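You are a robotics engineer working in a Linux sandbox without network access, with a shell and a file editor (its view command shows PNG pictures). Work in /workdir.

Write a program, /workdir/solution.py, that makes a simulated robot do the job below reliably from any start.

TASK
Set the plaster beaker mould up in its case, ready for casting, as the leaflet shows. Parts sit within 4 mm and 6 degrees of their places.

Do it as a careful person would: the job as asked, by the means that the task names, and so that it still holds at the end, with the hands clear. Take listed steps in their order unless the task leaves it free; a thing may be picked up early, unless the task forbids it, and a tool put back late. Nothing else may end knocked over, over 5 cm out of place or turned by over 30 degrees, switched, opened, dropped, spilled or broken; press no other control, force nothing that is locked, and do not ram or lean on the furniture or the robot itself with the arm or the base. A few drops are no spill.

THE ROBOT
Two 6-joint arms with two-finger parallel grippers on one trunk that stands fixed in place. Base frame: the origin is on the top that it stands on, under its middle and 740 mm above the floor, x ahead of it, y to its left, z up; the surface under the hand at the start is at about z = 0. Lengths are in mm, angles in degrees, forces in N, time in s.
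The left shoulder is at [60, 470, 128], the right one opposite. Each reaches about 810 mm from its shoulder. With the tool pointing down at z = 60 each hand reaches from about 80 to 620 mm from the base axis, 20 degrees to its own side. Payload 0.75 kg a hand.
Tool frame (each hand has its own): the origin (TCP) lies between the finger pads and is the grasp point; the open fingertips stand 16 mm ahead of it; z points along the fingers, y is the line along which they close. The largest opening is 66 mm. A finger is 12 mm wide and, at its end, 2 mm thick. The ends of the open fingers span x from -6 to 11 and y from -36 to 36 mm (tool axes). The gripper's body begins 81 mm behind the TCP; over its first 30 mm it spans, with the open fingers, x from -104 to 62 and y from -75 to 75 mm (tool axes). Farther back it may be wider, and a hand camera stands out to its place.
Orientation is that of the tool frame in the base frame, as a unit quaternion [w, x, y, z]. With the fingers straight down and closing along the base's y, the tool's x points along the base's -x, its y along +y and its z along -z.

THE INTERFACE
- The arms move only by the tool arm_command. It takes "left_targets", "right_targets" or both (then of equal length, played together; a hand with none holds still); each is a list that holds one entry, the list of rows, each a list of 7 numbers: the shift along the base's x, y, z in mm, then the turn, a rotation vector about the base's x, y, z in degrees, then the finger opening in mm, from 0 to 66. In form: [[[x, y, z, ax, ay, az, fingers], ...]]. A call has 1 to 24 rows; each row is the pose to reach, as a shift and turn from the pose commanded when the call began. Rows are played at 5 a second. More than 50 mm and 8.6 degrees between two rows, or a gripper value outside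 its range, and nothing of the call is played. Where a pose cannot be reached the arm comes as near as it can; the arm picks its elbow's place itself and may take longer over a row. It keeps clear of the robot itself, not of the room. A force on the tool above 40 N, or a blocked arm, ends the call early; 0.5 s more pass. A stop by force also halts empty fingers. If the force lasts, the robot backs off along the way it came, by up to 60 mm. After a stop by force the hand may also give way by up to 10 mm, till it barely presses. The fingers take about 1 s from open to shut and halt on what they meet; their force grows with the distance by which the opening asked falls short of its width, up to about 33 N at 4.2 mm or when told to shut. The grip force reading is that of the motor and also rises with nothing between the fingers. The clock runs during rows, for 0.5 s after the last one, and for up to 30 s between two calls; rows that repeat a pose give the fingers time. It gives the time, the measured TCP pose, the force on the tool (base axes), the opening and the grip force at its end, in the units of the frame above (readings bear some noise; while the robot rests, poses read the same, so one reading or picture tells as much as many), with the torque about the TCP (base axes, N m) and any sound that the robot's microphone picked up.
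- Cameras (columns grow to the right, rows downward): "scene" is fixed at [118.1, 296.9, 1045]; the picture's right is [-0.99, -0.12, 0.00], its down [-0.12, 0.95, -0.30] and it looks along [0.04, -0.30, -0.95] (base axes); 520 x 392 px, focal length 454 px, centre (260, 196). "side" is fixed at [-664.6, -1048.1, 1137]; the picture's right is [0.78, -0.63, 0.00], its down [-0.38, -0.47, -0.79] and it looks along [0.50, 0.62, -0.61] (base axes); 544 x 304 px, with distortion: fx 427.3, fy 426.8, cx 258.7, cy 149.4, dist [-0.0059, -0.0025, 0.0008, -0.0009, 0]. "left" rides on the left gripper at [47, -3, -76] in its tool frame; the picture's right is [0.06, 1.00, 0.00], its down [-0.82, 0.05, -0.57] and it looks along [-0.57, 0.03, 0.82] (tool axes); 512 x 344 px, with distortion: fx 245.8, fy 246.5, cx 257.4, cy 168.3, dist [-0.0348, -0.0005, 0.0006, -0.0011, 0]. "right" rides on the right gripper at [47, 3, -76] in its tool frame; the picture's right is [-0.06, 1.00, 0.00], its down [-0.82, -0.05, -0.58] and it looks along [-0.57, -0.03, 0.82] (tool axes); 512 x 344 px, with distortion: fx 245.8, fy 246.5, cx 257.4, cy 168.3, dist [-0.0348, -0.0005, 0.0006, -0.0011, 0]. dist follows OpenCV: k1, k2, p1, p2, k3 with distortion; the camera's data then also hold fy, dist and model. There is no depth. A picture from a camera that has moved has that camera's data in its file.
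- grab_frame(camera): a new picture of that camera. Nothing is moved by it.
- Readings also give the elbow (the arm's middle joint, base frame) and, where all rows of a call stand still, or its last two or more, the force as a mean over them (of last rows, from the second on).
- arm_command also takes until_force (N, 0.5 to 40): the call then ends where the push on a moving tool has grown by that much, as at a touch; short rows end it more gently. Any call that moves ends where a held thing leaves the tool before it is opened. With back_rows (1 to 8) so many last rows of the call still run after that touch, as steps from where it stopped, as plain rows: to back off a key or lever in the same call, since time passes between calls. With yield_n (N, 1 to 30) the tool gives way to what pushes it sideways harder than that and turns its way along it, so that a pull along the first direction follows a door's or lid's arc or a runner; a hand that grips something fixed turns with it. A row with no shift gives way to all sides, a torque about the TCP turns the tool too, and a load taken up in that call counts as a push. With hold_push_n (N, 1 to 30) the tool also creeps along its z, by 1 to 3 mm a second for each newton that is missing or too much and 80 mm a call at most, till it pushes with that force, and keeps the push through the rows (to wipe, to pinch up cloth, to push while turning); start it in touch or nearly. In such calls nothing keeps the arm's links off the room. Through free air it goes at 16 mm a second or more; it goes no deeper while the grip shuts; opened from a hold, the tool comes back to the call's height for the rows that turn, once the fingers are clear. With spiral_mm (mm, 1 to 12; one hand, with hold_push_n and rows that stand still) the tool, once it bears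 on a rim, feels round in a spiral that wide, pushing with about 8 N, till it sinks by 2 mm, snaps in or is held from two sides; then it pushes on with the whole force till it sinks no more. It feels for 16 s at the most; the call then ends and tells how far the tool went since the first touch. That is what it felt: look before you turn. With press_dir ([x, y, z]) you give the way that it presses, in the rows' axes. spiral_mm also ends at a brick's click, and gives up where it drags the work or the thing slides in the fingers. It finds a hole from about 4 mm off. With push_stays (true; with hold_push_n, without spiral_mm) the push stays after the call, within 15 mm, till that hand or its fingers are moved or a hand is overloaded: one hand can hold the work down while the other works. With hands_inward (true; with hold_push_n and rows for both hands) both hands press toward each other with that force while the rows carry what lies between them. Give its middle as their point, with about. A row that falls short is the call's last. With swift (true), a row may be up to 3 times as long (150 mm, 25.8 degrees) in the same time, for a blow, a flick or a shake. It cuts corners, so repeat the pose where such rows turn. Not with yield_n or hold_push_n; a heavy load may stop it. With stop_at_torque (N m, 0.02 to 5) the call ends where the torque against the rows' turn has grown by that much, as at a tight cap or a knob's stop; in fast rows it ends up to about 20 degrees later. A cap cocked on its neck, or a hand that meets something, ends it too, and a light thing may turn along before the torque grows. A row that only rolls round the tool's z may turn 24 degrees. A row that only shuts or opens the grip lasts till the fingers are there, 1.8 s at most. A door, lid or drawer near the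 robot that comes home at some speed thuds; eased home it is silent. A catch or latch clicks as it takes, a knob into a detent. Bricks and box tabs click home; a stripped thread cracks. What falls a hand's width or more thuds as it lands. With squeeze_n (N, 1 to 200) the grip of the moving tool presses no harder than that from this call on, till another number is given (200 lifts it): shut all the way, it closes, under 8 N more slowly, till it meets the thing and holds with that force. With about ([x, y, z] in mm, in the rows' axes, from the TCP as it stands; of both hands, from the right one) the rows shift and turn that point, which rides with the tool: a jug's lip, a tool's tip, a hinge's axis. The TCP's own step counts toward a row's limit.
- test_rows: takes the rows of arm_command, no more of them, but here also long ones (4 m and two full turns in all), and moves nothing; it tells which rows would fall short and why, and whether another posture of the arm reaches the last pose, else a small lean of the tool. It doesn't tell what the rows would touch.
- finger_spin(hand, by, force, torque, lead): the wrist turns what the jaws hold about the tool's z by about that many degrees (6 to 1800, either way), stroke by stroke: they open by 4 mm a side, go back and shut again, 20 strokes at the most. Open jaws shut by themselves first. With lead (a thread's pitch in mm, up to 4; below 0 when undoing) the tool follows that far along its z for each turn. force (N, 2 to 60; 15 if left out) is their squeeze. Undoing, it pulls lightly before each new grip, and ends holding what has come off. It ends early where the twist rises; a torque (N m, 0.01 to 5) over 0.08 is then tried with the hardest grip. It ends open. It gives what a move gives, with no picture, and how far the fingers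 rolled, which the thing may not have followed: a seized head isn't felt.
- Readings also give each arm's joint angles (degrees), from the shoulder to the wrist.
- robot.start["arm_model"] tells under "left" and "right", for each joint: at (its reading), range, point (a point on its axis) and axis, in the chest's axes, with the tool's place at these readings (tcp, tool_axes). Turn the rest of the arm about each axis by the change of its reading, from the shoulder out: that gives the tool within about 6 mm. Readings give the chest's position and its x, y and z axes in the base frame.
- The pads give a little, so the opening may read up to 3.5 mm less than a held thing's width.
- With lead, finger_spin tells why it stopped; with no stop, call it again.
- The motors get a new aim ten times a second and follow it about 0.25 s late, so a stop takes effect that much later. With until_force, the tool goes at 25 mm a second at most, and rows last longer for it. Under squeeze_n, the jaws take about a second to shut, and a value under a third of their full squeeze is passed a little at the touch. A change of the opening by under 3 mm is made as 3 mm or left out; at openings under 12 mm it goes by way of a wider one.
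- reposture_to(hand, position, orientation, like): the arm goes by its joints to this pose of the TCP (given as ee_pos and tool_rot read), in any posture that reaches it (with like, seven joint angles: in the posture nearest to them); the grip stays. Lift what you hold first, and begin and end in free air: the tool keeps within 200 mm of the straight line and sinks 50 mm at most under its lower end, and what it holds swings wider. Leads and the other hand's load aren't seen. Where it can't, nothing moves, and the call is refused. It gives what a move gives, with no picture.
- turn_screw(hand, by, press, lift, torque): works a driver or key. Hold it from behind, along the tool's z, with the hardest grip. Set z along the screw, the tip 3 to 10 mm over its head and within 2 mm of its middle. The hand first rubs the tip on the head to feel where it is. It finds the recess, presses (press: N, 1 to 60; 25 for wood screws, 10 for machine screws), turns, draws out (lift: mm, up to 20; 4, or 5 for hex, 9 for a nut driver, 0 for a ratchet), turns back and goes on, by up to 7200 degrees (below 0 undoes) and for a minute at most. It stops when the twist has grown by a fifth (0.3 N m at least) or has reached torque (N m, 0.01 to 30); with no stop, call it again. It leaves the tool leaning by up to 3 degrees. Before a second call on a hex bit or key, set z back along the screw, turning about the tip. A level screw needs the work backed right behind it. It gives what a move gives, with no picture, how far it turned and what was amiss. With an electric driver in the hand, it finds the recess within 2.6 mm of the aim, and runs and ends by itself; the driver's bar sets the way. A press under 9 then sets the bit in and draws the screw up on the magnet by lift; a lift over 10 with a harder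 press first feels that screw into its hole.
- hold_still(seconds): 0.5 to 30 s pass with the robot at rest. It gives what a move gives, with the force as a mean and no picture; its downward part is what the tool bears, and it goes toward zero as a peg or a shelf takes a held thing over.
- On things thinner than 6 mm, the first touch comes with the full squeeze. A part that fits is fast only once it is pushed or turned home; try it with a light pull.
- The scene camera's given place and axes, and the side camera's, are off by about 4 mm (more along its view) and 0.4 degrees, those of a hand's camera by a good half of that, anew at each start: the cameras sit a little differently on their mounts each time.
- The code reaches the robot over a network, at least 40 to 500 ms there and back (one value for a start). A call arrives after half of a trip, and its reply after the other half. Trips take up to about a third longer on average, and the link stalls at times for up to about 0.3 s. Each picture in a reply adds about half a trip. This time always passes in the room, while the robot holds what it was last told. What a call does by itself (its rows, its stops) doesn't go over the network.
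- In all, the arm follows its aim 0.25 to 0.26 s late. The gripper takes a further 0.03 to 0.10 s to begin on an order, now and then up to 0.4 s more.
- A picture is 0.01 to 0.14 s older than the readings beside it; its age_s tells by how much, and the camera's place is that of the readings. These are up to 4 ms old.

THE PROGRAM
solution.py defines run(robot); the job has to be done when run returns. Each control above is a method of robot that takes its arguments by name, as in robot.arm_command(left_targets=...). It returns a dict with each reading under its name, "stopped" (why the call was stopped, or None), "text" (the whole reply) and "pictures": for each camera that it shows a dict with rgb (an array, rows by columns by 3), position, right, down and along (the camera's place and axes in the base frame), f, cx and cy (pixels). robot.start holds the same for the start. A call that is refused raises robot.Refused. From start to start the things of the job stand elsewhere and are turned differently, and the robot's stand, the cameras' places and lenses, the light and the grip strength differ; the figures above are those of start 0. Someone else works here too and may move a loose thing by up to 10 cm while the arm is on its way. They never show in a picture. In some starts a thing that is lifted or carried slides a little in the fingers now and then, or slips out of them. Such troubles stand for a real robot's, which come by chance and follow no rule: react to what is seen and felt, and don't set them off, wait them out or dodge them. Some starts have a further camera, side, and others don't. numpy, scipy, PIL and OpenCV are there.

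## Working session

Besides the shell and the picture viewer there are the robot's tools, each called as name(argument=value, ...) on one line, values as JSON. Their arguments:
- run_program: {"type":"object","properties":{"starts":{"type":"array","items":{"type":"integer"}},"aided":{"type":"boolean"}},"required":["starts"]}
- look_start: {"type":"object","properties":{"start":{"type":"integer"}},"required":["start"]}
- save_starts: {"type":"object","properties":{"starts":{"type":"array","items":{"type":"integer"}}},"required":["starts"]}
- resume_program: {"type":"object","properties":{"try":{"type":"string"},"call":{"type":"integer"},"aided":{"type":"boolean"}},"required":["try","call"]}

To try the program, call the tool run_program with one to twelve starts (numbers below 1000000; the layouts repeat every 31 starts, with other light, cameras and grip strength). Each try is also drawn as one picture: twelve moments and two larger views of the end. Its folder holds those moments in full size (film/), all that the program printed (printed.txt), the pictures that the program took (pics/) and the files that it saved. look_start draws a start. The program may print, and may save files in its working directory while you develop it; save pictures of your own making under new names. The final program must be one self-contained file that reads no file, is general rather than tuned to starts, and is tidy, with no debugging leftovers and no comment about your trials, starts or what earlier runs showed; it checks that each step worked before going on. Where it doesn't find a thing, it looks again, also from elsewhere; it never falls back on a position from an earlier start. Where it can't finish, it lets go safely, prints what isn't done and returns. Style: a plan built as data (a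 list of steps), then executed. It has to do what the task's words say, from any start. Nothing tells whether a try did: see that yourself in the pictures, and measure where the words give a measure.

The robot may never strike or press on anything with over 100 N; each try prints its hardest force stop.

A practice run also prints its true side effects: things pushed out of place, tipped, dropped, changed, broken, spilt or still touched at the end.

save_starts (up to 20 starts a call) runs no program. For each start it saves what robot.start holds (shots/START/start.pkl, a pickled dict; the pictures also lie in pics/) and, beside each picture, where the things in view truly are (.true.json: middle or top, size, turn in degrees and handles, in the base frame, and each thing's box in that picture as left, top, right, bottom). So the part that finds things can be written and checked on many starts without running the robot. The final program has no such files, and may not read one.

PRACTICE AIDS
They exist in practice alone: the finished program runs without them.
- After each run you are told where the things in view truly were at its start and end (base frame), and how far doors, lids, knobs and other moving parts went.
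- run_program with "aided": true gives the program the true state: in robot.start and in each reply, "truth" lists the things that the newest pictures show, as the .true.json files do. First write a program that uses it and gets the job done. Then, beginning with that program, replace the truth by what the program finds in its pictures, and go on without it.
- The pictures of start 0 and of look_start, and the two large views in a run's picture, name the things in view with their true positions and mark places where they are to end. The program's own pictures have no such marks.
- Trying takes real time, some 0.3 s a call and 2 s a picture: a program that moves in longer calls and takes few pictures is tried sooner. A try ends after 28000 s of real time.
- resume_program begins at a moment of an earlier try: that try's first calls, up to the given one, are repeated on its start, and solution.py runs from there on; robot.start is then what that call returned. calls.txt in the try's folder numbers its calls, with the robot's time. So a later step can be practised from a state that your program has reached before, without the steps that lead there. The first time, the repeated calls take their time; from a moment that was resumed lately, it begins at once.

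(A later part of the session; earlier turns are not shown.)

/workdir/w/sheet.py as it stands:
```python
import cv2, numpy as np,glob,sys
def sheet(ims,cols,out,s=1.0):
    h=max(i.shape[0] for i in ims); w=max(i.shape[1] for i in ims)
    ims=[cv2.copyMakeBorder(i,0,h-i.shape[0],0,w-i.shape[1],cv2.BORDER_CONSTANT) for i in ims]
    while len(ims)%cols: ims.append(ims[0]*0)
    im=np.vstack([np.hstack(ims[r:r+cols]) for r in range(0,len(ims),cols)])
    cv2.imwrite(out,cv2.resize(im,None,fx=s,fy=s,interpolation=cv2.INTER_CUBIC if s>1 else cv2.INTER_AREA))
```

```bash
cd /workdir && ls runs runs/013_start6 | head -80; ls w; ls start0/pics; cat w/ovs.py; cat w/lib.py; sed -n 1,140p runs/013_start6/log.txt | cut -c1-220 | sed -n 30,140p
```

```text
runs:
003_start3
004_start0
005_start9
006_start20
007_start1
007_start10
007_start15
007_start5
008_start0
009_start0
009_start1
009_start5
010_start0
010_start7
011_start2
012_start12
012_start4
012_start6
012_start8
013_start12
013_start13
013_start14
013_start16
013_start17
013_start18
013_start19
013_start6

runs/013_start6:
calls.txt
film.png
log.txt
ov001.jpg
ov002.jpg
ov003.jpg
ov004.jpg
ov005.jpg
ov006.jpg
ov007.jpg
ov008.jpg
ov009.jpg
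ov010.jpg
ov011.jpg
ov012.jpg
ov013.jpg
ov014.jpg
ov015.jpg
ov016.jpg
ov017.jpg
ov018.jpg
ov019.jpg
ov020.jpg
ov021.jpg
ov022.jpg
ov023.jpg
ov024.jpg
ov025.jpg
ov026.jpg
ov027.jpg
ov028.jpg
ov029.jpg
ov030.jpg
ov031.jpg
ov032.jpg
ov033.jpg
ov034.jpg
ov035.jpg
ov036.jpg
ov037.jpg
ov038.jpg
ov039.jpg
ov040.jpg
ov041.jpg
ov042.jpg
ov043.jpg
ov044.jpg
ov045.jpg
ov046.jpg
ov047.jpg
Ts20.pkl
a.png
b.png
ba.pkl
ba.py
base.py
c.png
ctl.py
dev.py
lib.py
o0.txt
o1.txt
ov.py
ovs.py
par.json
rec0.pkl
rec1.pkl
sheet.py
t1.py
t10.py
t11.py
t12.py
t13.py
t14.py
t15.py
t16.py
t17.py
t18.py
t19.py
t2.py
t20.py
t21.py
t22.py
t3.py
t4.py
t5.py
t6.py
t7.py
t8.py
t9.py
tab.py
vis.py
000_left.json
000_left.png
000_right.json
000_right.png
000_scene.json
000_scene.png
000_side.json
000_side.png
import sys; exec(open('/workdir/w/sheet.py').read())
d=glob.glob('/workdir/runs/'+sys.argv[1]+'*')[0]; ims=[cv2.imread(f'{d}/ov{int(n):03d}.jpg') for n in sys.argv[2:]]
c=1 if len(ims)==1 else 2 if len(ims)<=4 else 3
sheet(ims,c,'/workdir/w/a.png',{1:1,2:.75,3:.52}[c])
import os
os.environ['OMP_NUM_THREADS']=os.environ['OPENBLAS_NUM_THREADS']='1'
import pickle,json,time,sys,glob
for f in sorted(glob.glob('/workdir/src/[a-x]_*.py')): exec(compile(open(f).read(),f,'exec'))
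exec(open('/workdir/w/sheet.py').read())
cv2.setNumThreads(1)
np.set_printoptions(precision=2,suppress=True,linewidth=220,sign=' ',floatmode='fixed')
K={'side piece':SIDE,'collar half':COLLAR,'foot piece':FOOT,'filling cup':CUP,'mould band':BAND,'mould case':CASE,'leaflet':LEAFLET}
def tp(t): return standing(*t['centre'][:2],t['yaw'])@shift(0,{'side piece':35.,'collar half':23.75}.get(t['name'],0))
def truths(s):
    th={}
    for f in glob.glob(f'/workdir/shots/{s}/pics/*.true.json'):
        for t in json.load(open(f))['things']: th[tuple(t['centre'])]=t
    return list(th.values())
def perr(th,truth):
    c=[t for t in truth if K[t['name']] is th.kind]
    if not c: return np.array([99.,99])
    mid=th.kind.base.mean(0)*(1,1,0)
    d=[np.linalg.norm(carry(tp(t),mid)[:2]-carry(th.place,mid)[:2]) for t in c]; t=c[int(np.argmin(d))]; p=th.kind.period or 1e-3
    return np.array([min(d),(yaw_of(th.place)-t['yaw']+p/2)%p-p/2])
 54  165   pic17 right 0.4s ca1:194/49/87 fo4:197/61/94 | chg [ 0.2 -0.1 -0.3 -0.0 -0.6 -0.3] err [ 0.5  0.0  0.1  0.0] tilt 1
 55  165   pic18 left 0.2s ca1:134/79/54 fo4:145/84/68 co9:73/92/-3? | chg [ 0.1  0.0  0.2  0.1  0.3  0.0] err [-0.3 -0.1  0.3 -0.0] tilt 1
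 56  168   trim  miss [ 0.3 -0.2  0.7  0.0 -0.0  0.3]
 57  171   slide miss [-0.4 -0.4 -2.4 -0.1  0.0 -0.0] F [-2.3 -3.3  5.6] w 48.7
 58  171   pic19 right 0.4s ca1:187/38/96? fo4:195/60/99 | chg [ 0.0  0.0  0.0 -0.3  0.2 -0.1] err [ 0.1  0.3  0.4 -0.0]
 59  171   pic20 left 0.2s ca1:126/77/53 fo4:117/87/77 co9:73/92/-6? | chg [ 0.0 -0.0  0.2  0.1  0.3  0.1] err [ 0.1  0.3  0.5  0.0]
 59  171   SINK foot piece [-0.3 -0.9 -0.5 -0.4 -0.1  0.4]
 60  175   fingers 60.7 -> 60.8 0.1
 61  178   slide miss [-0.5 -1.2  1.1  0.1 -0.0  0.3] F [ 2.7  4.0 -0.6] w 60.8
 62  178   pic21 right 0.4s ca1:250/59/91 fo4:181/62/93 | chg [-0.7  0.3  0.5 -0.1  0.2 -0.0] err [ 0.4  0.5  0.5 -0.0]
 63  178   pic22 left 0.2s ca1:160/80/64 fo4:135/90/82 co9:73/91/-2? | chg [-0.1 -0.1  0.1  0.1  0.2  0.0] err [ 0.5  0.4  0.6 -0.0]
 63  178  RELEASED off [-0.5  0.3  0.6  0.0  0.4  0.0] lean 0.4
 63  178 STEP the near side piece into the case
 64  182   slide miss [-0.3 -0.4  2.7 -0.4  0.1  0.1] F [10.0 -8.6  3.7] w 66.1
 67  194   slide miss [-0.9 -0.4  0.5 -0.2  0.0 -0.0] F [ 1.5  2.0 -0.4] w 60.8
 70  205   pic23 scene 0.2s ca1:188/57/100
 70  205  transfer 0.1s left side piece 7 at [ 373.7  307.0   45.4] tilt 24 to case
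 72  214   watcher 0.7s [ 165.4 -202.4  185.5]
 75  225   pic24 left 0.5s si7:216/86/92 si8:36/88/14? | chg [ 0.2 -0.6  0.0 -0.0  0.0 -0.1] err [-0.1 -0.2 -0.1 -0.4]
 76  229   slide miss [ 0.8  0.5 -1.1  0.1 -0.0 -0.0] F [ 2.7 -0.9  0.7] w 43.1
 77  229   pic25 left 0.5s si7:228/81/92 si8:28/84/4? | chg [ 0.0 -0.1  0.0 -0.0  0.0 -0.0] err [-0.1 -0.3 -0.1 -0.4]
 77  229   trim  miss [ 0.1  0.8 -1.3  0.2  0.2  0.0]
 78  233   slide miss [-0.8 -0.2 -0.7 -0.2  0.1  0.3] F [ 1.4 -0.5 -0.1] w 43.1
 79  235   trim  miss [ 0.3 -0.0 -0.4 -0.2 -0.1  0.2]
 80  237   fingers 0 -> 24.1 33.1
 81  240   slide miss [ 0.3 -0.2  1.8 -0.0 -0.2  0.1] F [ 2.0  0.8 -3.8] w 24.1
 82  240   pic26 left 0.3s si7:247/24/67! | chg [-0.1  0.1 -0.0  0.0  0.0  0.0] err [-0.5  1.8 -0.4 -0.5] tilt 2
 82  240   pic27 left 0.3s si7:250/83/81 | chg [ 0.7 -0.7  1.1  3.6 -0.9 -0.0] err [ 0.2  1.1  0.6 -0.6] tilt 2
 85  250   pic28 left 0.4s ca1:109/59/94 si7:251/84/66 si8:33/100/18? | chg [ 0.2 -0.5 -0.1 -0.2 -0.4  0.1] err [ 0.7  1.1  0.6  0.1] tilt 2
 86  250   pic29 right 0.2s ca1:137/63/73 si7:147/87/98 | chg [-0.3 -0.3 -0.0 -0.1  0.5 -0.0] err [ 0.3  0.8  0.6  0.1] tilt 2
 87  255   slide miss [ 0.0 -0.1  1.6  0.0  0.0  0.1] F [ 4.5 -8.9  1.3] w 24.1
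 88  255   pic30 left 0.3s ca1:131/80/99 si7:252/77/67 | chg [-0.3 -0.1 -0.3 -0.1  0.4  0.2] err [-0.3  0.8  0.4  0.1] tilt 1
 89  255   pic31 right 0.3s ca1:139/66/69 si7:146/91/99 | chg [-0.1  0.0  0.1 -0.1  0.2  0.0] err [-0.4  0.8  0.5  0.1] tilt 1
 93  263   trim  miss [-1.0  1.0  1.3 -0.2  0.2 -0.1]
 94  266   slide miss [-0.9  0.0 -2.7  0.5 -0.2  0.2] F [  5.6 -10.5   5.6] w 24.1
 95  269   slide miss [ -6.8  -3.9 -19.1   1.3   1.0   0.3] F [-3.3 18.2  7.5] w 24.4
 96  269   pic32 left 0.3s ca1:156/78/97 si7:304/40/77? co9:160/73/7? | chg [-2.6  0.4  0.7 -1.0 -1.5 -1.1] err [-3.1  1.6 -0.6  0.5] tilt 11
 96  269   pic33 left 0.3s ca1:168/74/97 si7:267/81/88 co9:160/73/7? | chg [ 2.8  1.9  1.2  1.3 -7.4 -0.2] err [-0.2  3.5  0.5  0.2] tilt 11
 97  269   pic34 right 0.2s ca1:137/63/75 si7:128/54/91 | chg [ 0.1  0.0  0.1  0.0 -0.2  0.0] err [-0.1  3.6  0.7  0.2] tilt 11
 97  269   STALL side piece [ -9.1   5.6 -18.6  10.2  -0.2   1.7]
 98  274   slide miss [ 1.1  1.5  1.2  0.0  0.0  0.1] F [ 0.0 -0.3 -1.5] w 24.1
 98  274 SETBACK the left arm cannot reach that far
 98  274 STEP the near side piece into the case
 99  276   slide miss [ 0.6  0.2  1.3  0.2  0.1  0.2] F [ 0.8  1.3 -2.1] w 60.8
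102  286   slide miss [-0.3 -0.5  1.6 -0.2 -0.1  0.1] F [  6.0 -14.6   4.0] w 24.1
106  299   pic35 left 0.4s si7:207/82/84 | chg [ 0.9 -0.0 -0.6 -0.7 -2.5 -1.1] err [-0.2  2.4  0.6  0.1] tilt 5
107  302   slide miss [ 0.4 -1.5  2.3 -0.4 -0.0 -0.3] F [-1.0  8.4 -5.3] w 23.8
108  302   pic36 left 0.5s si7:208/87/91 | chg [ 0.0 -0.3 -0.1 -0.2 -0.3 -0.1] err [-0.8  2.3  0.3  0.5] tilt 4
108  302   trim  miss [ 0.1 -2.1  2.3 -0.7  0.2 -0.2]
109  306   slide miss [-0.9  0.9 -3.8  0.3  0.2  0.1] F [ 1.4 -9.4  8.0] w 23.5
110  306   pic37 left 0.4s si7:207/88/90 | chg [ 0.3  0.0  0.2  0.3 -0.3 -0.4] err [-0.8  2.5  0.5 -0.0] tilt 4
111  309   slide miss [-1.7  1.2 -6.6  0.4  0.1  0.2] F [ 1.0 -7.8  7.7] w 23.5
112  309   pic38 left 0.3s si7:206/87/88 | chg [ 0.4 -0.1  0.1  0.1 -1.0 -0.6] err [-0.5  1.9  0.2  0.2] tilt 3
112  309   SINK side piece [-2.0 -0.7 -1.6 -1.1 -0.1  1.1]
113  312   fingers 35.5 -> 35.3 0.1
114  315   slide miss [-0.6 -0.3 -2.2  0.3  0.1  0.3] F [ 0.6  4.1 -3.2] w 35.3
115  315   pic39 left 0.4s ca1:29/84/79 si7:214/80/96 | chg [ 0.4 -2.3  0.0  0.0  0.0 -0.1] err [-0.2  0.6 -0.4  0.1]
118  324   pic40 scene 0.2s ca1:188/57/99
118  324  transfer 0.1s right side piece 7 at [ 110.1    0.5   45.4] tilt 8 to case
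120  334   watcher 0.2s [ 333.0   18.9  186.7]
123  343   pic41 right 0.2s ca1:53/97/82 si7:194/91/88 | chg [ 0.1 -0.4  0.0 -0.0  0.0  0.2] err [-0.0  0.3 -0.4  0.3]
124  346   slide miss [-0.3 -0.7 -0.2  0.1  0.2 -0.0] F [-0.4 -8.3 -4.1] w 42.6
125  346   pic42 right 0.4s ca1:46/100/68 si7:204/88/88 | chg [ 0.2 -0.1  0.0 -0.0  0.0 -0.0] err [ 0.2  0.2 -0.4  0.3]
125  346   trim  miss [ 0.1  0.0 -0.2  0.1 -0.0 -0.1]
126  350   slide miss [ 0.1  0.1 -0.5 -0.1 -0.2 -0.1] F [-1.0 -3.9 -1.1] w 42.6
126  350   trim  miss [ 0.1  0.1 -0.5 -0.1 -0.2 -0.1]
127  353   fingers 0 -> 22.4 32.5
128  355   slide miss [-0.0  1.2  2.9  0.2  0.1  0.0] F [-1.1 -2.0 -3.9] w 22.4
129  355   pic43 right 0.3s ca1:48/100/62 si7:236/74/74 | chg [-0.1 -0.6 -0.3 -0.9  0.0  1.4] err [-0.5 -0.2 -0.6 -0.2] tilt 1
133  372   pic44 right 0.3s ca1:117/75/94 si7:236/83/69 co9:85/78/18? | chg [ 0.3 -0.4 -0.0 -0.3  0.0  0.2] err [ 0.3  0.5  0.1  0.3] tilt 1
134  372   pic45 left 0.2s ca1:174/66/79 si7:123/75/77 | chg [ 0.1  0.1  0.3  0.2  0.1  0.0] err [ 0.4  0.6  0.4  0.3] tilt 1
135  377   slide miss [ 0.0 -0.5 -0.3 -0.0 -0.1 -0.1] F [-1.8 -3.0 -4.2] w 22.4
136  377   pic46 right 0.3s ca1:119/75/91 si7:236/84/72 co9:68/83/5? | chg [-0.2 -0.1 -0.2 -0.3  0.1  0.1] err [ 0.6 -0.4  0.5  0.2] tilt 1
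137  377   pic47 left 0.2s ca1:149/70/87 si7:155/79/87 | chg [ 0.0  0.2  0.3  0.3  0.0  0.0] err [ 0.6 -0.2  0.8  0.2] tilt 1
141  385   trim  miss [ 0.0  1.9 -0.4  0.5 -0.2  0.0]
142  388   slide miss [ 0.3  0.4 -0.3 -0.3  0.1  0.0] F [-2.4 -3.5 -4.5] w 22.4
143  391   slide miss [-0.4  0.2 -2.9 -0.1  0.2 -0.1] F [-1.1 -3.9  3.8] w 22.4
144  391   pic48 right 0.3s ca1:81/75/97 si7:235/86/69 co9:31/69/-31! | chg [-0.2 -0.4 -0.4 -0.5  0.1  0.0] err [ 0.2 -0.3  0.0  0.1] tilt 1
145  391   pic49 left 0.2s ca1:144/73/92 si7:128/73/79 | chg [-0.0  0.1  0.2  0.2  0.0  0.0] err [ 0.2 -0.2  0.2  0.1] tilt 1
145  391   SINK side piece [-0.2 -0.0 -0.8 -0.1 -0.1 -0.1]
146  395   fingers 34.4 -> 34.2 0.0
147  398   slide miss [-1.1 -0.2 -0.4  0.1  0.2  0.2] F [ 3.3  5.8  2.1] w 34.2
148  398   pic50 right 0.3s ca1:171/78/90 si7:187/81/95 | chg [-0.3  0.8  0.6 -0.7  0.0  0.1] err [-0.5  0.3 -0.0  0.0]
149  398   pic51 left 0.2s ca1:145/73/91 si7:154/75/80 | chg [-0.0  0.2  0.3  0.2  0.0  0.0] err [-0.4  0.5  0.3  0.0]
149  398  RELEASED off [-0.6  1.0  0.9 -0.5  0.1  0.0] lean 0.5
149  398 STEP the right side piece into the case
150  401   slide miss [-0.3 -0.1  1.1 -0.1  0.1  0.0] F [ 8.4 -7.8  1.9] w 35.3
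153  412   slide miss [-1.1 -1.0  0.1 -0.1  0.2 -0.0] F [ 3.9  7.1  3.7] w 34.2
156  423   pic52 scene 0.1s ca1:182/56/100
156  423  transfer 0.1s left side piece 5 at [ 377.2  162.4   45.4] tilt 0 to [ 83.8  26.2]
159  430   pic53 left 0.1s si5:208/89/98 | chg [ 0.1 -0.1  0.0 -0.0  0.0 -0.1] err [-0.2  0.6 -0.1  0.3]
160  433   slide miss [-0.4 -0.3  0.9 -0.0 -0.1  0.1] F [ 3.7 -3.8  0.4] w 42.3
161  433   pic54 left 0.2s si5:234/88/94 | chg [-0.1 -0.1  0.0 -0.0 -0.0 -0.1] err [-0.2  0.5 -0.1  0.2]
161  433   trim  miss [-0.2  0.1  1.1  0.0  0.0  0.0]
162  437   slide miss [ 0.5 -0.0 -0.3 -0.0 -0.3 -0.2] F [-0.1 -0.3 -1.0] w 42.3
162  437   trim  miss [ 0.5 -0.0 -0.3 -0.0 -0.3 -0.2]
163  440   fingers 0 -> 22.4 33.1
164  442   slide miss [-0.9  1.0  1.8 -0.1 -0.4 -0.2] F [ 6.0 -6.1 -0.7] w 22.4
165  442   pic55 left 0.3s si5:288/66/61 | chg [-1.4 -0.5  1.3 -0.9  0.1  0.8] err [-1.2  0.3  1.5  0.0]
169  457   pic56 left 0.4s ca1:33/100/-14! si5:292/75/47 | chg [-0.3 -0.2 -0.0 -0.2  0.1  0.1] err [-0.7  0.1  2.2  0.0] tilt 1
170  460   slide miss [ 1.4  0.2 -0.8  0.1 -0.3 -0.1] F [ 0.4 -3.0 -2.2] w 22.4
171  460   pic57 left 0.3s si5:292/80/54 | chg [-0.3 -0.0 -0.2 -0.1  0.2 -0.1] err [-0.9 -0.1  1.2  0.1] tilt 1
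171  460   trim  miss [ 1.8  1.2 -0.5  0.4 -0.3  0.0]
172  464   slide miss [ 0.3  0.3 -3.7  0.2 -0.2 -0.1] F [ 2.2 -8.8  6.0] w 22.4
173  464   pic58 left 0.4s si5:287/85/56 | chg [ 0.3  0.0 -0.3  0.0 -0.3  0.1] err [-1.4 -0.0  1.0  0.2] tilt 1
173  464   SINK side piece [ 2.1  1.5 -1.3  0.4 -0.3 -0.1]
174  467   fingers 34.4 -> 34.2 0.0
175  470   slide miss [ 0.2  0.6 -0.8  0.4 -0.0 -0.1] F [ 1.5 -8.0  1.9] w 34.2
176  470   pic59 left 0.5s ca1:36/100/32 si5:174/88/84 | chg [-0.5  0.9  0.0 -0.0 -0.0  0.2] err [ 0.6  0.3 -0.3  0.3]
177  474   slide miss [ 0.9  1.0  0.4  0.1 -0.3 -0.1] F [  0.1 -11.6   3.9] w 34.2
180  483   pic60 scene 0.2s ca1:182/56/100
```

View /workdir/start0/pics/000_scene.png

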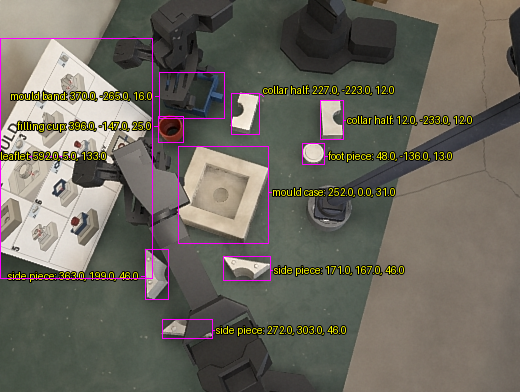

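```bash
cd /workdir/runs && for s in 12 13 14 16 17 18 19; do echo == $s; grep -E "STALL|SETBACK" -B4 013_start$s/log.txt | grep -E "trim|STALL|SETBACK" | cut -c1-110; done | head -150
```

```text
== 12
 95  270   STALL side piece [ -6.1   1.7 -19.1   6.7  -3.0   3.9]
109  296   STALL side piece [ -6.4   5.2 -21.9   9.0  -0.4   5.8]
110  300 SETBACK the left arm cannot reach that far
150  407   STALL side piece [ -7.7  -5.9 -20.2  -9.4  -2.4  -6.7]
192  516   trim  miss [ 0.3  0.4 -0.8  0.0 -0.2  0.0]
195  521   STALL side piece [-1.3  0.3 -5.0  0.1  0.2 -0.2]
198  528   trim  miss [ 0.1 -0.0 -0.4 -0.2 -0.2 -0.2]
201  534   STALL side piece [-1.3  0.3 -4.9 -0.1  0.4 -0.2]
204  541   trim  miss [ 0.4 -0.2  0.5 -0.2 -0.4 -0.0]
207  548   STALL side piece [-1.3  0.3 -4.6  0.0  0.1 -0.2]
214  562   trim  miss [-0.5 -0.1 -0.6 -0.0 -0.1 -0.2]
217  568   STALL side piece [-1.0  0.3 -4.7  0.0 -0.1 -0.2]
224  582   trim  miss [-0.7  0.1 -0.4 -0.2  0.1 -0.1]
227  588   STALL side piece [ -0.7  -0.7 -11.9  -0.8  -0.3  -0.4]
234  602   trim  miss [-0.3 -0.6 -0.4 -0.0  0.1  0.1]
237  608   STALL side piece [-1.2  0.7 -6.1 -0.0  0.4  0.0]
244  622   trim  miss [-1.0 -0.4 -0.7 -0.1  0.0 -0.2]
247  628   STALL side piece [-1.0  0.1 -5.8 -0.0  0.0 -0.7]
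248  632 SETBACK the side piece does not go into its place
404 1031   STALL side piece [ -1.5  -1.9 -30.5  -0.9   1.3  -0.3]
412 1046   trim  miss [ 0.5 -0.3 -6.2  0.1  0.1 -0.1]
413 1049   STALL side piece [  0.7  -1.0 -32.2  -0.0   0.3   0.1]
420 1061   trim  miss [ 0.2 -0.1 -2.2 -0.3  0.1 -0.0]
421 1064   STALL side piece [  0.4  -0.0 -31.8  -0.1   0.2   0.2]
426 1072   trim  miss [ 0.3  0.3 -2.0 -0.2  0.3  0.0]
427 1075   STALL side piece [  1.0  -0.1 -32.5  -0.3   0.4   0.3]
439 1094   STALL side piece [  1.0  -1.4 -29.8  -1.8   0.4   0.4]
447 1110   trim  miss [ 0.0 -1.1 -2.7 -0.3  0.2 -0.1]
448 1113   STALL side piece [  0.4  -1.5 -32.9  -0.3   0.2   0.1]
459 1131   STALL side piece [  1.8  -0.8 -29.5  -1.6  -0.2   0.8]
460 1135 SETBACK the side piece does not go into its place
496 1232   trim  miss [ 0.5  0.2 -2.2  0.0 -0.0  0.4]
499 1239   STALL side piece [ -0.2  -1.4 -30.9  -0.7  -0.1   0.4]
506 1252   trim  miss [-0.3  0.8 -0.9 -0.6  0.3  0.1]
509 1258   STALL side piece [ -0.6  -0.2 -29.4  -1.2   0.1   0.0]
516 1272   trim  miss [-0.2  0.9 -3.7 -1.1  0.4  0.0]
519 1279   STALL side piece [ -0.5  -1.3 -30.0  -1.2   0.2  -0.1]
526 1293   trim  miss [-1.4 -0.6 -6.5 -1.1  0.5  0.3]
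527 1296   STALL side piece [ -1.2  -1.1 -33.4  -1.3   0.8   0.3]
530 1301   trim  miss [-0.3 -0.1 -4.9 -0.6  0.5 -0.1]
533 1308   STALL side piece [ -1.4   0.0 -29.3  -1.5   0.7  -0.2]
540 1322   trim  miss [ 0.3 -0.5  0.8 -0.5  0.1  0.1]
541 1325   STALL side piece [  0.3  -1.3 -33.2  -0.8   0.4   0.1]
548 1338   trim  miss [ 0.2  0.9 -3.4 -0.3 -0.1 -0.1]
551 1344   STALL side piece [ -0.4  -0.9 -29.3  -0.8  -0.2  -0.1]
552 1347 SETBACK the side piece does not go into its place
639 1568   trim  miss [ 0.1 -0.3  0.0 -0.0  0.1 -0.1]
642 1573 SETBACK the right arm has no clear way
== 13
 86  229   STALL side piece [ -7.2  -7.5 -20.2 -10.5  -0.5  -8.0]
102  257   STALL side piece [ -8.1  -5.6 -19.7 -10.8   2.0  -6.5]
== 14
 84  251   trim  miss [-1.6  1.8 -3.6  0.2  0.0 -0.0]
 87  254   STALL foot piece [-2.0  2.5 -6.7  0.2  0.1  0.1]
318  739 SETBACK the collar half is not where it was
367  889   trim  miss [ 1.4  0.2 -0.1 -0.1 -0.0 -0.1]
370  894 SETBACK the right arm has no clear way
== 16
185  448   STALL side piece [  0.6   0.4 -13.1   0.4  -0.7   0.3]
196  466   STALL side piece [  1.1   0.3 -12.8   0.7  -0.2   0.2]
205  481   STALL side piece [  0.9   0.3 -12.8   0.0  -0.2   0.1]
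221  507   STALL side piece [  0.1   0.3 -22.9  -0.8   5.0  -0.1]
233  528   STALL side piece [  0.0  -0.5 -10.6   0.4  -0.0  -0.0]
384  866   trim  miss [-1.2 -0.7 -1.3 -0.2  0.1 -0.0]
385  868   STALL filling cup [ -0.9  -1.0 -10.9   0.2   0.4  -0.0]
393  882   trim  miss [-0.7  0.6 -0.6  0.5  0.1 -0.2]
394  884   STALL filling cup [ -1.8   1.4 -11.5   0.8   0.4  -0.2]
== 17
 53  169 SETBACK the foot piece sits oddly in the fingers
 92  280 SETBACK the foot piece sits oddly in the fingers
160  449 SETBACK the side piece sits oddly in the fingers
== 18
177  443   trim  miss [-0.5 -0.1  4.7 -0.3 -0.2 -0.1]
178  445   STALL side piece [ -1.8   1.0 -33.4   0.0   0.1  -0.1]
186  457   trim  miss [-2.0  0.9  1.0  0.1  0.2  0.0]
187  460   STALL side piece [ -3.0   1.8 -33.3   0.4   0.6   0.2]
195  472   trim  miss [ 0.2 -0.6 -1.6 -0.3 -0.1 -0.1]
196  474   STALL side piece [ -0.8   0.5 -33.1   0.3   0.2   0.0]
200  479   trim  miss [-0.1  0.4 -0.8  0.0 -0.0  0.1]
201  482   STALL side piece [ -1.5   0.6 -33.1   0.4   0.3  -0.0]
206  490   trim  miss [ 0.4 -0.1  1.4 -0.3 -0.2 -0.0]
207  492   STALL side piece [ -0.7   1.5 -32.9   0.3   0.2  -0.1]
213  502   trim  miss [-0.1  0.3  0.1  0.1  0.1 -0.0]
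214  504   STALL side piece [ -2.3   1.8 -33.1   0.7   0.5  -0.2]
226  522   STALL side piece [  1.7   3.9 -29.7   0.8   0.3  -0.2]
227  526 SETBACK the side piece does not go into its place
251  588   trim  miss [-0.2  0.3  0.9  0.1  0.1  0.3]
254  592 SETBACK the right arm has no clear way
275  646   trim  miss [-0.2  0.2 -0.2  0.2  0.1  0.2]
278  650 SETBACK the right arm has no clear way
299  703   trim  miss [ 0.3  0.3 -0.2  0.1 -0.0 -0.1]
302  708 SETBACK the right arm has no clear way
== 19
195  478   STALL side piece [  0.7   1.2 -12.9   0.4  -0.3   0.2]
207  497   STALL side piece [  0.3   1.1 -12.7   0.5  -0.0   0.2]
219  516   STALL side piece [ 0.4  0.2 -8.9  0.5  0.4  0.3]
242  571 SETBACK the collar half is not where it was
```

```bash
cd /workdir/runs && grep -n -B7 -A3 "oddly" 013_start17/log.txt | cut -c1-200
```

```text
38- 47  154   pic20 left 0.4s fo4:192/55/77 si8:130/61/1? | chg [ 0.4  0.0 -0.2 -0.5 -0.6 -0.0] err [-3.3 -0.1 -0.2 -0.0]
39- 50  164   pic21 left 0.5s ca1:288/76/64 fo4:192/67/53 si8:173/73/11? | chg [ 0.4  0.0  0.5 -0.1 -0.5 -0.0] err [ 0.4  0.2  0.8 -0.0] tilt 1
40- 51  164   pic22 right 0.4s ca1:182/64/20? fo4:150/67/70 si6:61/94/1? si7:34/78/-39! | chg [-0.1  0.1 -0.2 -0.0  0.2 -0.0] err [ 0.4  0.2  0.6  0.0] tilt 1
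41- 52  169   slide miss [-1.2 -0.4  0.7 -0.0 -0.1 -0.1] F [-0.9  0.5 -1.5] w 48.6
42- 53  169   pic23 left 0.4s ca1:286/57/2? fo4:194/70/-11! si8:26/87/-81! | chg [ 0.0 -0.0  0.0  0.0  0.0  0.0] err [-0.5  0.1  1.4  0.0] tilt 2
43- 53  169   pic24 left 0.4s ca1:286/56/2? fo4:194/69/-11! si8:26/87/-81! | chg [ 0.0 -0.0  0.0  0.0  0.0  0.0] err [-0.5  0.1  1.4  0.0] tilt 2
44- 53  169   pic25 left 0.4s ca1:285/57/2? fo4:194/71/-14! si8:26/87/-81! | chg [ 0.0 -0.0  0.0  0.0  0.0  0.0] err [-0.5  0.1  1.4  0.0] tilt 2
45: 53  169 SETBACK the foot piece sits oddly in the fingers
46- 53  169 STEP the foot piece into the recess
47- 54  173   slide miss [-0.7  1.5  2.4  0.1 -0.2  0.1] F [ 3.9  2.6 -0.1] w 66.0
48- 57  185   slide miss [-0.3  1.3  0.1  0.5  0.1  0.2] F [ 2.6 -5.9  0.8] w 48.6
--
72- 85  259   pic34 left 0.4s ca1:64/62/53 fo4:191/54/99 | chg [-0.1  0.3 -0.4 -0.6  0.4 -0.2] err [-0.7  0.8 -0.8 -0.0]
73- 89  276   pic35 left 0.4s ca1:273/79/69 fo4:193/61/60 si8:184/75/19? | chg [-0.1  1.0  1.7  0.9  0.6 -0.2] err [ 0.1 -0.1  0.7 -0.0] tilt 1
74- 90  276   pic36 right 0.2s ca1:185/69/27 fo4:150/68/69 si6:75/84/8? si7:40/81/-29! | chg [-0.2  0.2  0.1 -0.1 -0.3  0.0] err [-0.1  0.1  0.8  0.0] tilt 1
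75- 91  280   slide miss [ 0.5  0.5  0.9 -0.1 -0.2 -0.0] F [ 1.9 -5.7 -0.3] w 48.9
76- 92  280   pic37 left 0.5s ca1:285/53/3? fo4:198/70/-8? si8:29/86/-77! | chg [-0.0  0.0  0.0  0.0  0.0  0.0] err [ 0.9  0.4  1.0 -0.0] tilt 1
77- 92  280   pic38 left 0.5s ca1:285/53/3? fo4:199/71/-8? si8:29/82/-77! | chg [-0.0  0.0  0.0  0.0  0.0  0.0] err [ 0.9  0.4  1.0 -0.0] tilt 1
78- 92  280   pic39 left 0.4s ca1:285/52/3? fo4:198/72/-9? si8:29/82/-77! | chg [-0.0  0.0  0.0  0.0  0.0  0.0] err [ 0.9  0.4  1.0 -0.0] tilt 1
79: 92  280 SETBACK the foot piece sits oddly in the fingers
80- 92  280 STEP the foot piece into the recess
81- 93  285   slide miss [-0.6  1.1  0.4  0.2 -0.3  0.1] F [-1.5 -1.4 -2.2] w 66.0
82- 96  297   slide miss [-0.4 -1.5 -0.1 -0.3  0.1 -0.2] F [-1.2  3.5 -2.3] w 48.9
--
137-153  435   pic61 right 0.2s ca1:100/80/86 si5:157/91/97 | chg [ 0.0  0.2  0.2  0.2 -0.2  0.0] err [ 0.3  0.4  1.1  0.1]
138-157  443   trim  miss [ 0.5  0.2 -2.0  0.4 -0.0 -0.2]
139-158  446   slide miss [-0.4  0.2 -2.2 -0.0  0.0  0.1] F [-0.4  1.2  0.8] w 22.5
140-159  449   slide miss [ -8.5  -3.8 -22.3   1.2   1.3  -0.1] F [  3.4   7.5  20.1] w 23.4
141-160  449   pic62 left 0.4s ca1:163/71/70 si5:305/29/58! | chg [ 0.1 -0.0 -0.1 -0.0  0.0 -0.0] err [-0.3  1.9 -0.3  6.1] tilt 9
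142-160  449   pic63 left 0.3s ca1:139/74/85 si5:271/34/63? | chg [ 3.1 -0.3 -0.7  3.6 -9.4  2.1] err [ 2.6  1.4 -1.5  7.7] tilt 9
143-160  449   pic64 left 0.3s ca1:163/71/71 si5:285/41/70? | chg [-7.1  1.0  5.7 -7.1 10.4 -6.0] err [-5.4  1.4  3.5  2.0] tilt 9
144:160  449 SETBACK the side piece sits oddly in the fingers
145-160  449 STEP the near side piece into the case
146-163  464   slide miss [ 0.3 -0.8  0.9 -0.2 -0.1  0.0] F [-1.8  4.7 -4.9] w 22.5
147-167  477   pic65 left 0.4s ca1:44/100/73 si5:295/58/36 | chg [ 2.3 -0.4 -1.6  0.1  0.1  3.2] err [-2.7 -1.0  1.2 -0.2] tilt 1
```

```bash
cd /workdir && grep -nE "^(19[0-9]|20[0-7]) " runs/013_start12/log.txt | cut -c1-200; grep -nE "^(38[0-9]|39[0-9]|40[0-9]|41[0-3]) " runs/013_start12/log.txt | cut -c1-200;  grep -nE "^(16[0-9]|17[0-9]|19[0-9]) " runs/013_start18/log.txt | cut -c1-200; python w/ovs.py 013_start17 21 23 37 62
```

```text
151:192  516   trim  miss [ 0.3  0.4 -0.8  0.0 -0.2  0.0]
152:193  518   slide miss [ 0.6  0.2 -0.8 -0.0 -0.0  0.0] F [ 0.3  0.1 -2.7] w 24.4
153:194  521   slide miss [-1.0 -0.0 -7.3 -0.1  0.2 -0.1] F [ 0.7  0.9  9.9] w 24.4
154:195  521   pic62 right 0.3s ca1:144/79/99 si8:268/80/78 | chg [-0.0 -0.1  0.3 -0.3  0.0  0.2] err [ 0.5  0.1  0.4  0.2] tilt 1
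155:195  521   STALL side piece [-1.3  0.3 -5.0  0.1  0.2 -0.2]
156:196  525   slide miss [ 0.6 -0.2  1.6  0.2 -0.2  0.1] F [ 1.8  3.3 -1.0] w 24.4
157:197  528   slide miss [ 0.0 -0.1 -1.2 -0.2 -0.0 -0.2] F [-1.9 -5.2 -4.1] w 24.4
158:198  528   pic63 right 0.4s ca1:118/86/100 si8:268/83/82 | chg [-0.1 -0.0 -0.1 -0.1  0.2  0.0] err [ 0.4 -0.3 -0.2  0.2] tilt 1
159:198  528   trim  miss [ 0.1 -0.0 -0.4 -0.2 -0.2 -0.2]
160:199  531   slide miss [-0.7 -0.8 -1.2 -0.1 -0.1  0.1] F [ 3.2  4.5 -0.8] w 24.4
161:200  534   slide miss [-0.7  0.1 -7.1 -0.5  0.3 -0.2] F [-1.9 -3.6  6.6] w 24.4
162:201  534   pic64 right 0.4s ca1:144/83/100 si6:31/22/91! si8:260/77/79 | chg [ 0.2 -0.2  0.0 -0.3 -0.1  0.2] err [ 0.3 -0.0  0.3  0.2] tilt 1
163:201  534   STALL side piece [-1.3  0.3 -4.9 -0.1  0.4 -0.2]
164:202  538   slide miss [ 0.2  0.3  2.0  0.2 -0.2  0.3] F [ 1.5  3.0 -1.2] w 24.8
165:203  541   slide miss [-0.0  0.1  0.1  0.1 -0.1 -0.1] F [ 1.0  3.9 -1.0] w 24.8
166:204  541   pic65 right 0.3s ca1:120/89/100 si8:269/81/81 | chg [-0.2 -0.0 -0.1  0.1  0.3  0.0] err [ 0.2 -0.2 -0.1  0.0] tilt 1
167:204  541   trim  miss [ 0.4 -0.2  0.5 -0.2 -0.4 -0.0]
168:205  544   slide miss [-1.1 -0.7 -1.1 -0.0 -0.0 -0.3] F [ 2.6  6.4  0.0] w 24.8
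169:206  548   slide miss [-0.9  0.3 -6.8 -0.2  0.2 -0.0] F [-0.5 -0.1  8.8] w 24.4
170:207  548   pic66 right 0.3s ca1:143/79/100 si8:261/77/80 | chg [-0.1 -0.2  0.1 -0.3  0.1  0.1] err [-0.3 -1.1 -0.0  0.2] tilt 1
171:207  548   STALL side piece [-1.3  0.3 -4.6  0.0  0.1 -0.2]
326:381  978   pic120 scene 0.1s ca1:147/92/95
327:381  978  transfer 0.0s right side piece 7 at [ 116.0    9.3   45.5] tilt 0 to case
328:383  986   watcher 0.3s [ 340.7  134.8  246.3]
329:386  994   pic121 right 0.1s si7:210/83/93 | chg [ 0.1 -0.2  0.0 -0.0  0.0  0.1] err [ 0.1  0.7 -0.4  0.5]
330:387  997   slide miss [ 0.2 -0.5  0.2 -0.0  0.1 -0.1] F [ 1.0  4.9  1.2] w 42.2
331:388  997   pic122 right 0.2s si7:237/79/92 | chg [ 0.1  0.1  0.0 -0.0  0.0  0.0] err [ 0.2  0.8 -0.4  0.5]
332:388  997   trim  miss [-0.2 -0.6  0.5 -0.2  0.1 -0.1]
333:389 1001   slide miss [-0.4  0.4 -0.6  0.1  0.1 -0.2] F [-0.1 -4.3 -1.9] w 42.2
334:389 1001   trim  miss [-0.4  0.4 -0.6  0.1  0.1 -0.2]
335:390 1004   fingers 0 -> 22.6 33.4
336:391 1006   slide miss [ 0.0  1.1  1.9  0.2 -0.1  0.0] F [ 0.7  6.3 -0.8] w 22.6
337:392 1006   pic123 right 0.2s si7:289/60/91 | chg [ 0.0 -0.1 -0.1  0.5 -0.3  0.5] err [ 1.0  1.4 -0.7 -0.1]
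338:395 1017   pic124 right 0.4s fo4:130/63/9? si7:290/66/65 | chg [-0.0 -0.2  0.1 -0.2  0.3  0.1] err [ 1.2  1.1 -0.6  0.1]
339:396 1017   pic125 left 0.2s ca1:80/86/62 si7:120/76/86 | chg [-0.1  0.1  0.2  0.0 -0.0 -0.0] err [ 1.1  1.2 -0.3  0.1]
340:397 1021   slide miss [ 0.5 -0.5 -0.2 -0.3 -0.1  0.0] F [-1.1 -1.5 -3.7] w 22.6
341:398 1021   pic126 right 0.4s ca1:26/100/99 fo4:68/67/-1? si7:275/73/63 | chg [-0.5 -0.1  0.4 -0.4  0.5 -0.1] err [-0.2  0.7  0.4 -0.1] tilt 1
342:399 1021   pic127 left 0.2s ca1:83/86/65 si7:134/70/82 | chg [ 0.2  0.1  0.0  0.1 -0.1  0.0] err [-0.0  0.9  0.4 -0.1] tilt 1
343:400 1025   trim  miss [ 0.1 -0.5 -0.5 -0.4  0.4  0.1]
344:401 1028   slide miss [-0.1 -0.9 -4.4 -0.2  0.1 -0.1] F [ 6.0  9.6  6.3] w 22.6
345:402 1031   slide miss [  0.6  -1.3 -32.3  -2.2   1.3   0.1] F [-5.9 -9.1 22.4] w 22.6
346:403 1031   pic128 right 0.3s ca1:27/100/99 fo4:79/57/-4? si7:277/75/57 | chg [-1.0  0.4  1.1  1.3  0.0  0.4] err [-0.3  0.2  1.0  0.2] tilt 1
347:404 1031   pic129 left 0.2s ca1:82/88/74 si7:115/61/80 | chg [ 0.2  0.0 -0.1  0.0 -0.1  0.0] err [-0.1  0.2  0.8  0.3] tilt 1
348:404 1031   STALL side piece [ -1.5  -1.9 -30.5  -0.9   1.3  -0.3]
349:405 1035   slide miss [-0.1  0.4  0.9  0.1 -0.1 -0.1] F [-0.8 -0.2 -3.1] w 22.6
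350:406 1037   slide miss [ 0.6 -1.6 -5.8 -0.6  0.3 -0.0] F [ 0.3  0.9 -0.9] w 22.6
351:407 1037   pic130 right 0.4s ca1:51/100/99 fo4:78/56/-2? si7:279/53/63 | chg [-0.7  0.3  0.7  0.6  0.5  0.0] err [-1.0  1.5  1.1  0.1] tilt 2
352:408 1037   pic131 left 0.2s ca1:82/87/66 si7:127/63/82 | chg [ 0.2 -0.2 -0.3 -0.1 -0.2  0.1] err [-0.8  1.3  0.9  0.2] tilt 2
353:412 1046   trim  miss [ 0.5 -0.3 -6.2  0.1  0.1 -0.1]
354:413 1049   slide miss [ 0.4  0.0 -5.2 -0.1  0.1  0.2] F [  5.9   7.3  10.5] w 22.6
355:413 1049   STALL side piece [  0.7  -1.0 -32.2  -0.0   0.3   0.1]
110:160  406   slide miss [ 0.8  0.9 -0.5  0.2  0.1 -0.0] F [-1.5  1.7 -2.0] w 42.6
111:161  406   pic50 left 0.3s si5:213/85/94 | chg [-0.1 -0.1  0.0 -0.0  0.0  0.0] err [-0.9  1.6 -0.2 -0.6]
112:161  406   trim  miss [ 0.6  0.7 -0.1  0.3  0.0  0.1]
113:162  410   slide miss [ 0.3  1.3  0.1  0.3 -0.1 -0.1] F [-2.3  2.5 -2.5] w 42.6
114:163  411   trim  miss [ 0.5 -0.1 -0.3 -0.1  0.0 -0.2]
115:164  414   fingers 0 -> 23.4 26.6
116:165  416   slide miss [-0.7  1.2  0.1  0.1  0.0 -0.2] F [ 1.8 -0.4 -2.3] w 23.2
117:166  416   pic51 left 0.3s si5:260/58/78 | chg [ 0.1  0.7 -0.5  3.6  0.1  0.4] err [ 0.3  3.0 -1.1 -0.1] tilt 1
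118:170  433   pic52 left 0.3s si5:268/84/78 | chg [-0.1  0.7  0.3  1.3  0.2 -0.1] err [-0.3  2.5  0.0 -0.1] tilt 2
119:171  433   pic53 right 0.2s ca1:88/87/57 si5:156/48/85 | chg [ 0.1 -0.1  0.2 -0.1  0.1  0.0] err [-0.2  2.3  0.2 -0.1] tilt 2
120:172  437   slide miss [-1.1 -0.1  3.1 -0.4 -0.1  0.2] F [ 3.6 -5.4 -1.3] w 23.2
121:173  437   pic54 left 0.3s si5:283/80/81 | chg [-0.3  0.3 -0.2  0.3 -0.0 -0.1] err [ 0.1  2.5 -0.3 -0.3] tilt 4
122:174  437   pic55 right 0.2s ca1:90/82/49 si5:133/62/84 | chg [-0.0  0.1  0.2  0.0  0.2 -0.0] err [ 0.1  2.6 -0.2 -0.3] tilt 4
123:177  443   trim  miss [-0.5 -0.1  4.7 -0.3 -0.2 -0.1]
124:178  445   slide miss [-0.5  0.9 -6.5  0.3  0.4  0.1] F [ 1.7 -2.4  7.9] w 23.2
125:178  445   STALL side piece [ -1.8   1.0 -33.4   0.0   0.1  -0.1]
126:179  447   slide miss [-0.2 -0.6  2.2 -0.2 -0.0 -0.0] F [ 2.6 -4.1  0.9] w 23.2
135:190  464   pic58 left 0.5s si5:285/76/80 | chg [-0.1 -0.2 -0.2 -0.0 -0.3 -0.1] err [-1.0  3.2 -0.1 -0.3] tilt 4
136:191  464   pic59 right 0.2s ca1:91/88/38 si5:136/62/84 | chg [ 0.1 -0.0  0.1 -0.1  0.0  0.0] err [-0.9  3.2  0.0 -0.3] tilt 4
137:195  472   trim  miss [ 0.2 -0.6 -1.6 -0.3 -0.1 -0.1]
138:196  474   slide miss [-0.1  0.6 -6.2  0.5  0.3  0.1] F [ 0.6 -1.5  3.6] w 23.2
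139:196  474   STALL side piece [ -0.8   0.5 -33.1   0.3   0.2   0.0]
140:197  476   slide miss [ 0.0  0.0 -0.3 -0.0  0.0  0.2] F [ 4.9 -6.4  1.5] w 23.2
141:198  479   slide miss [ 0.1  0.2 -0.7  0.1  0.0  0.0] F [ 3.2 -4.4 -0.6] w 23.2
142:199  479   pic60 left 0.6s si5:293/79/81 | chg [ 0.1  0.1 -0.1  0.1 -0.1  0.0] err [-0.2  2.7  0.1 -0.1] tilt 4
```

View /workdir/w/a.png

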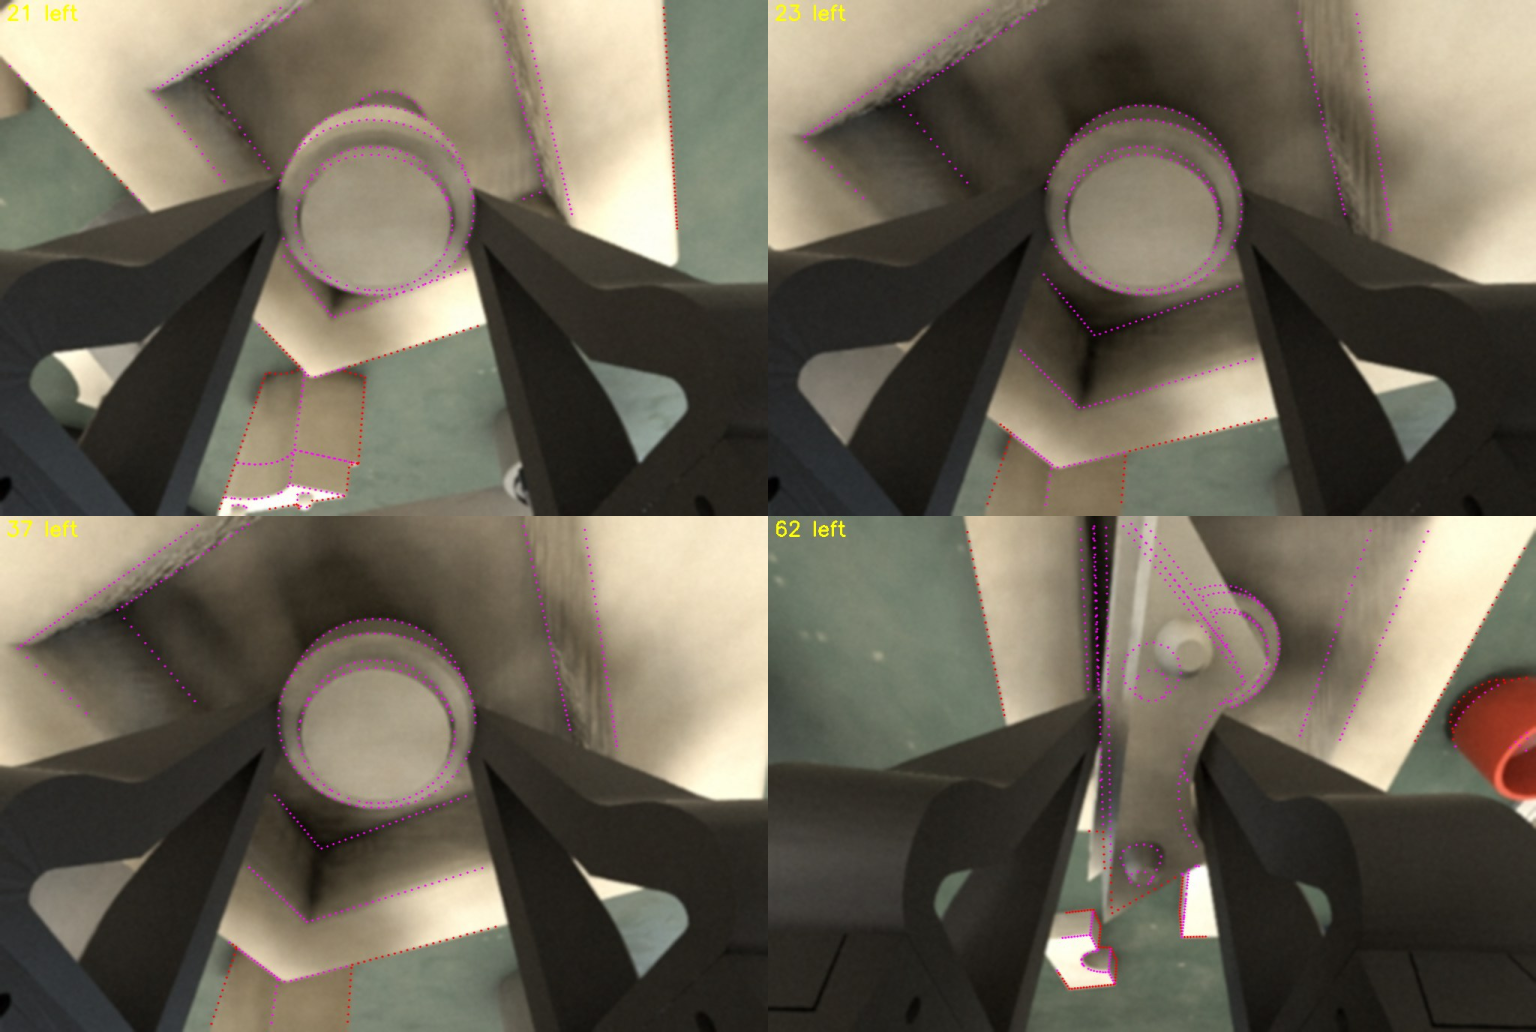

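```bash
cd /workdir && python w/ovs.py 013_start18 51 52 54 55
```

```text
(no output)
```

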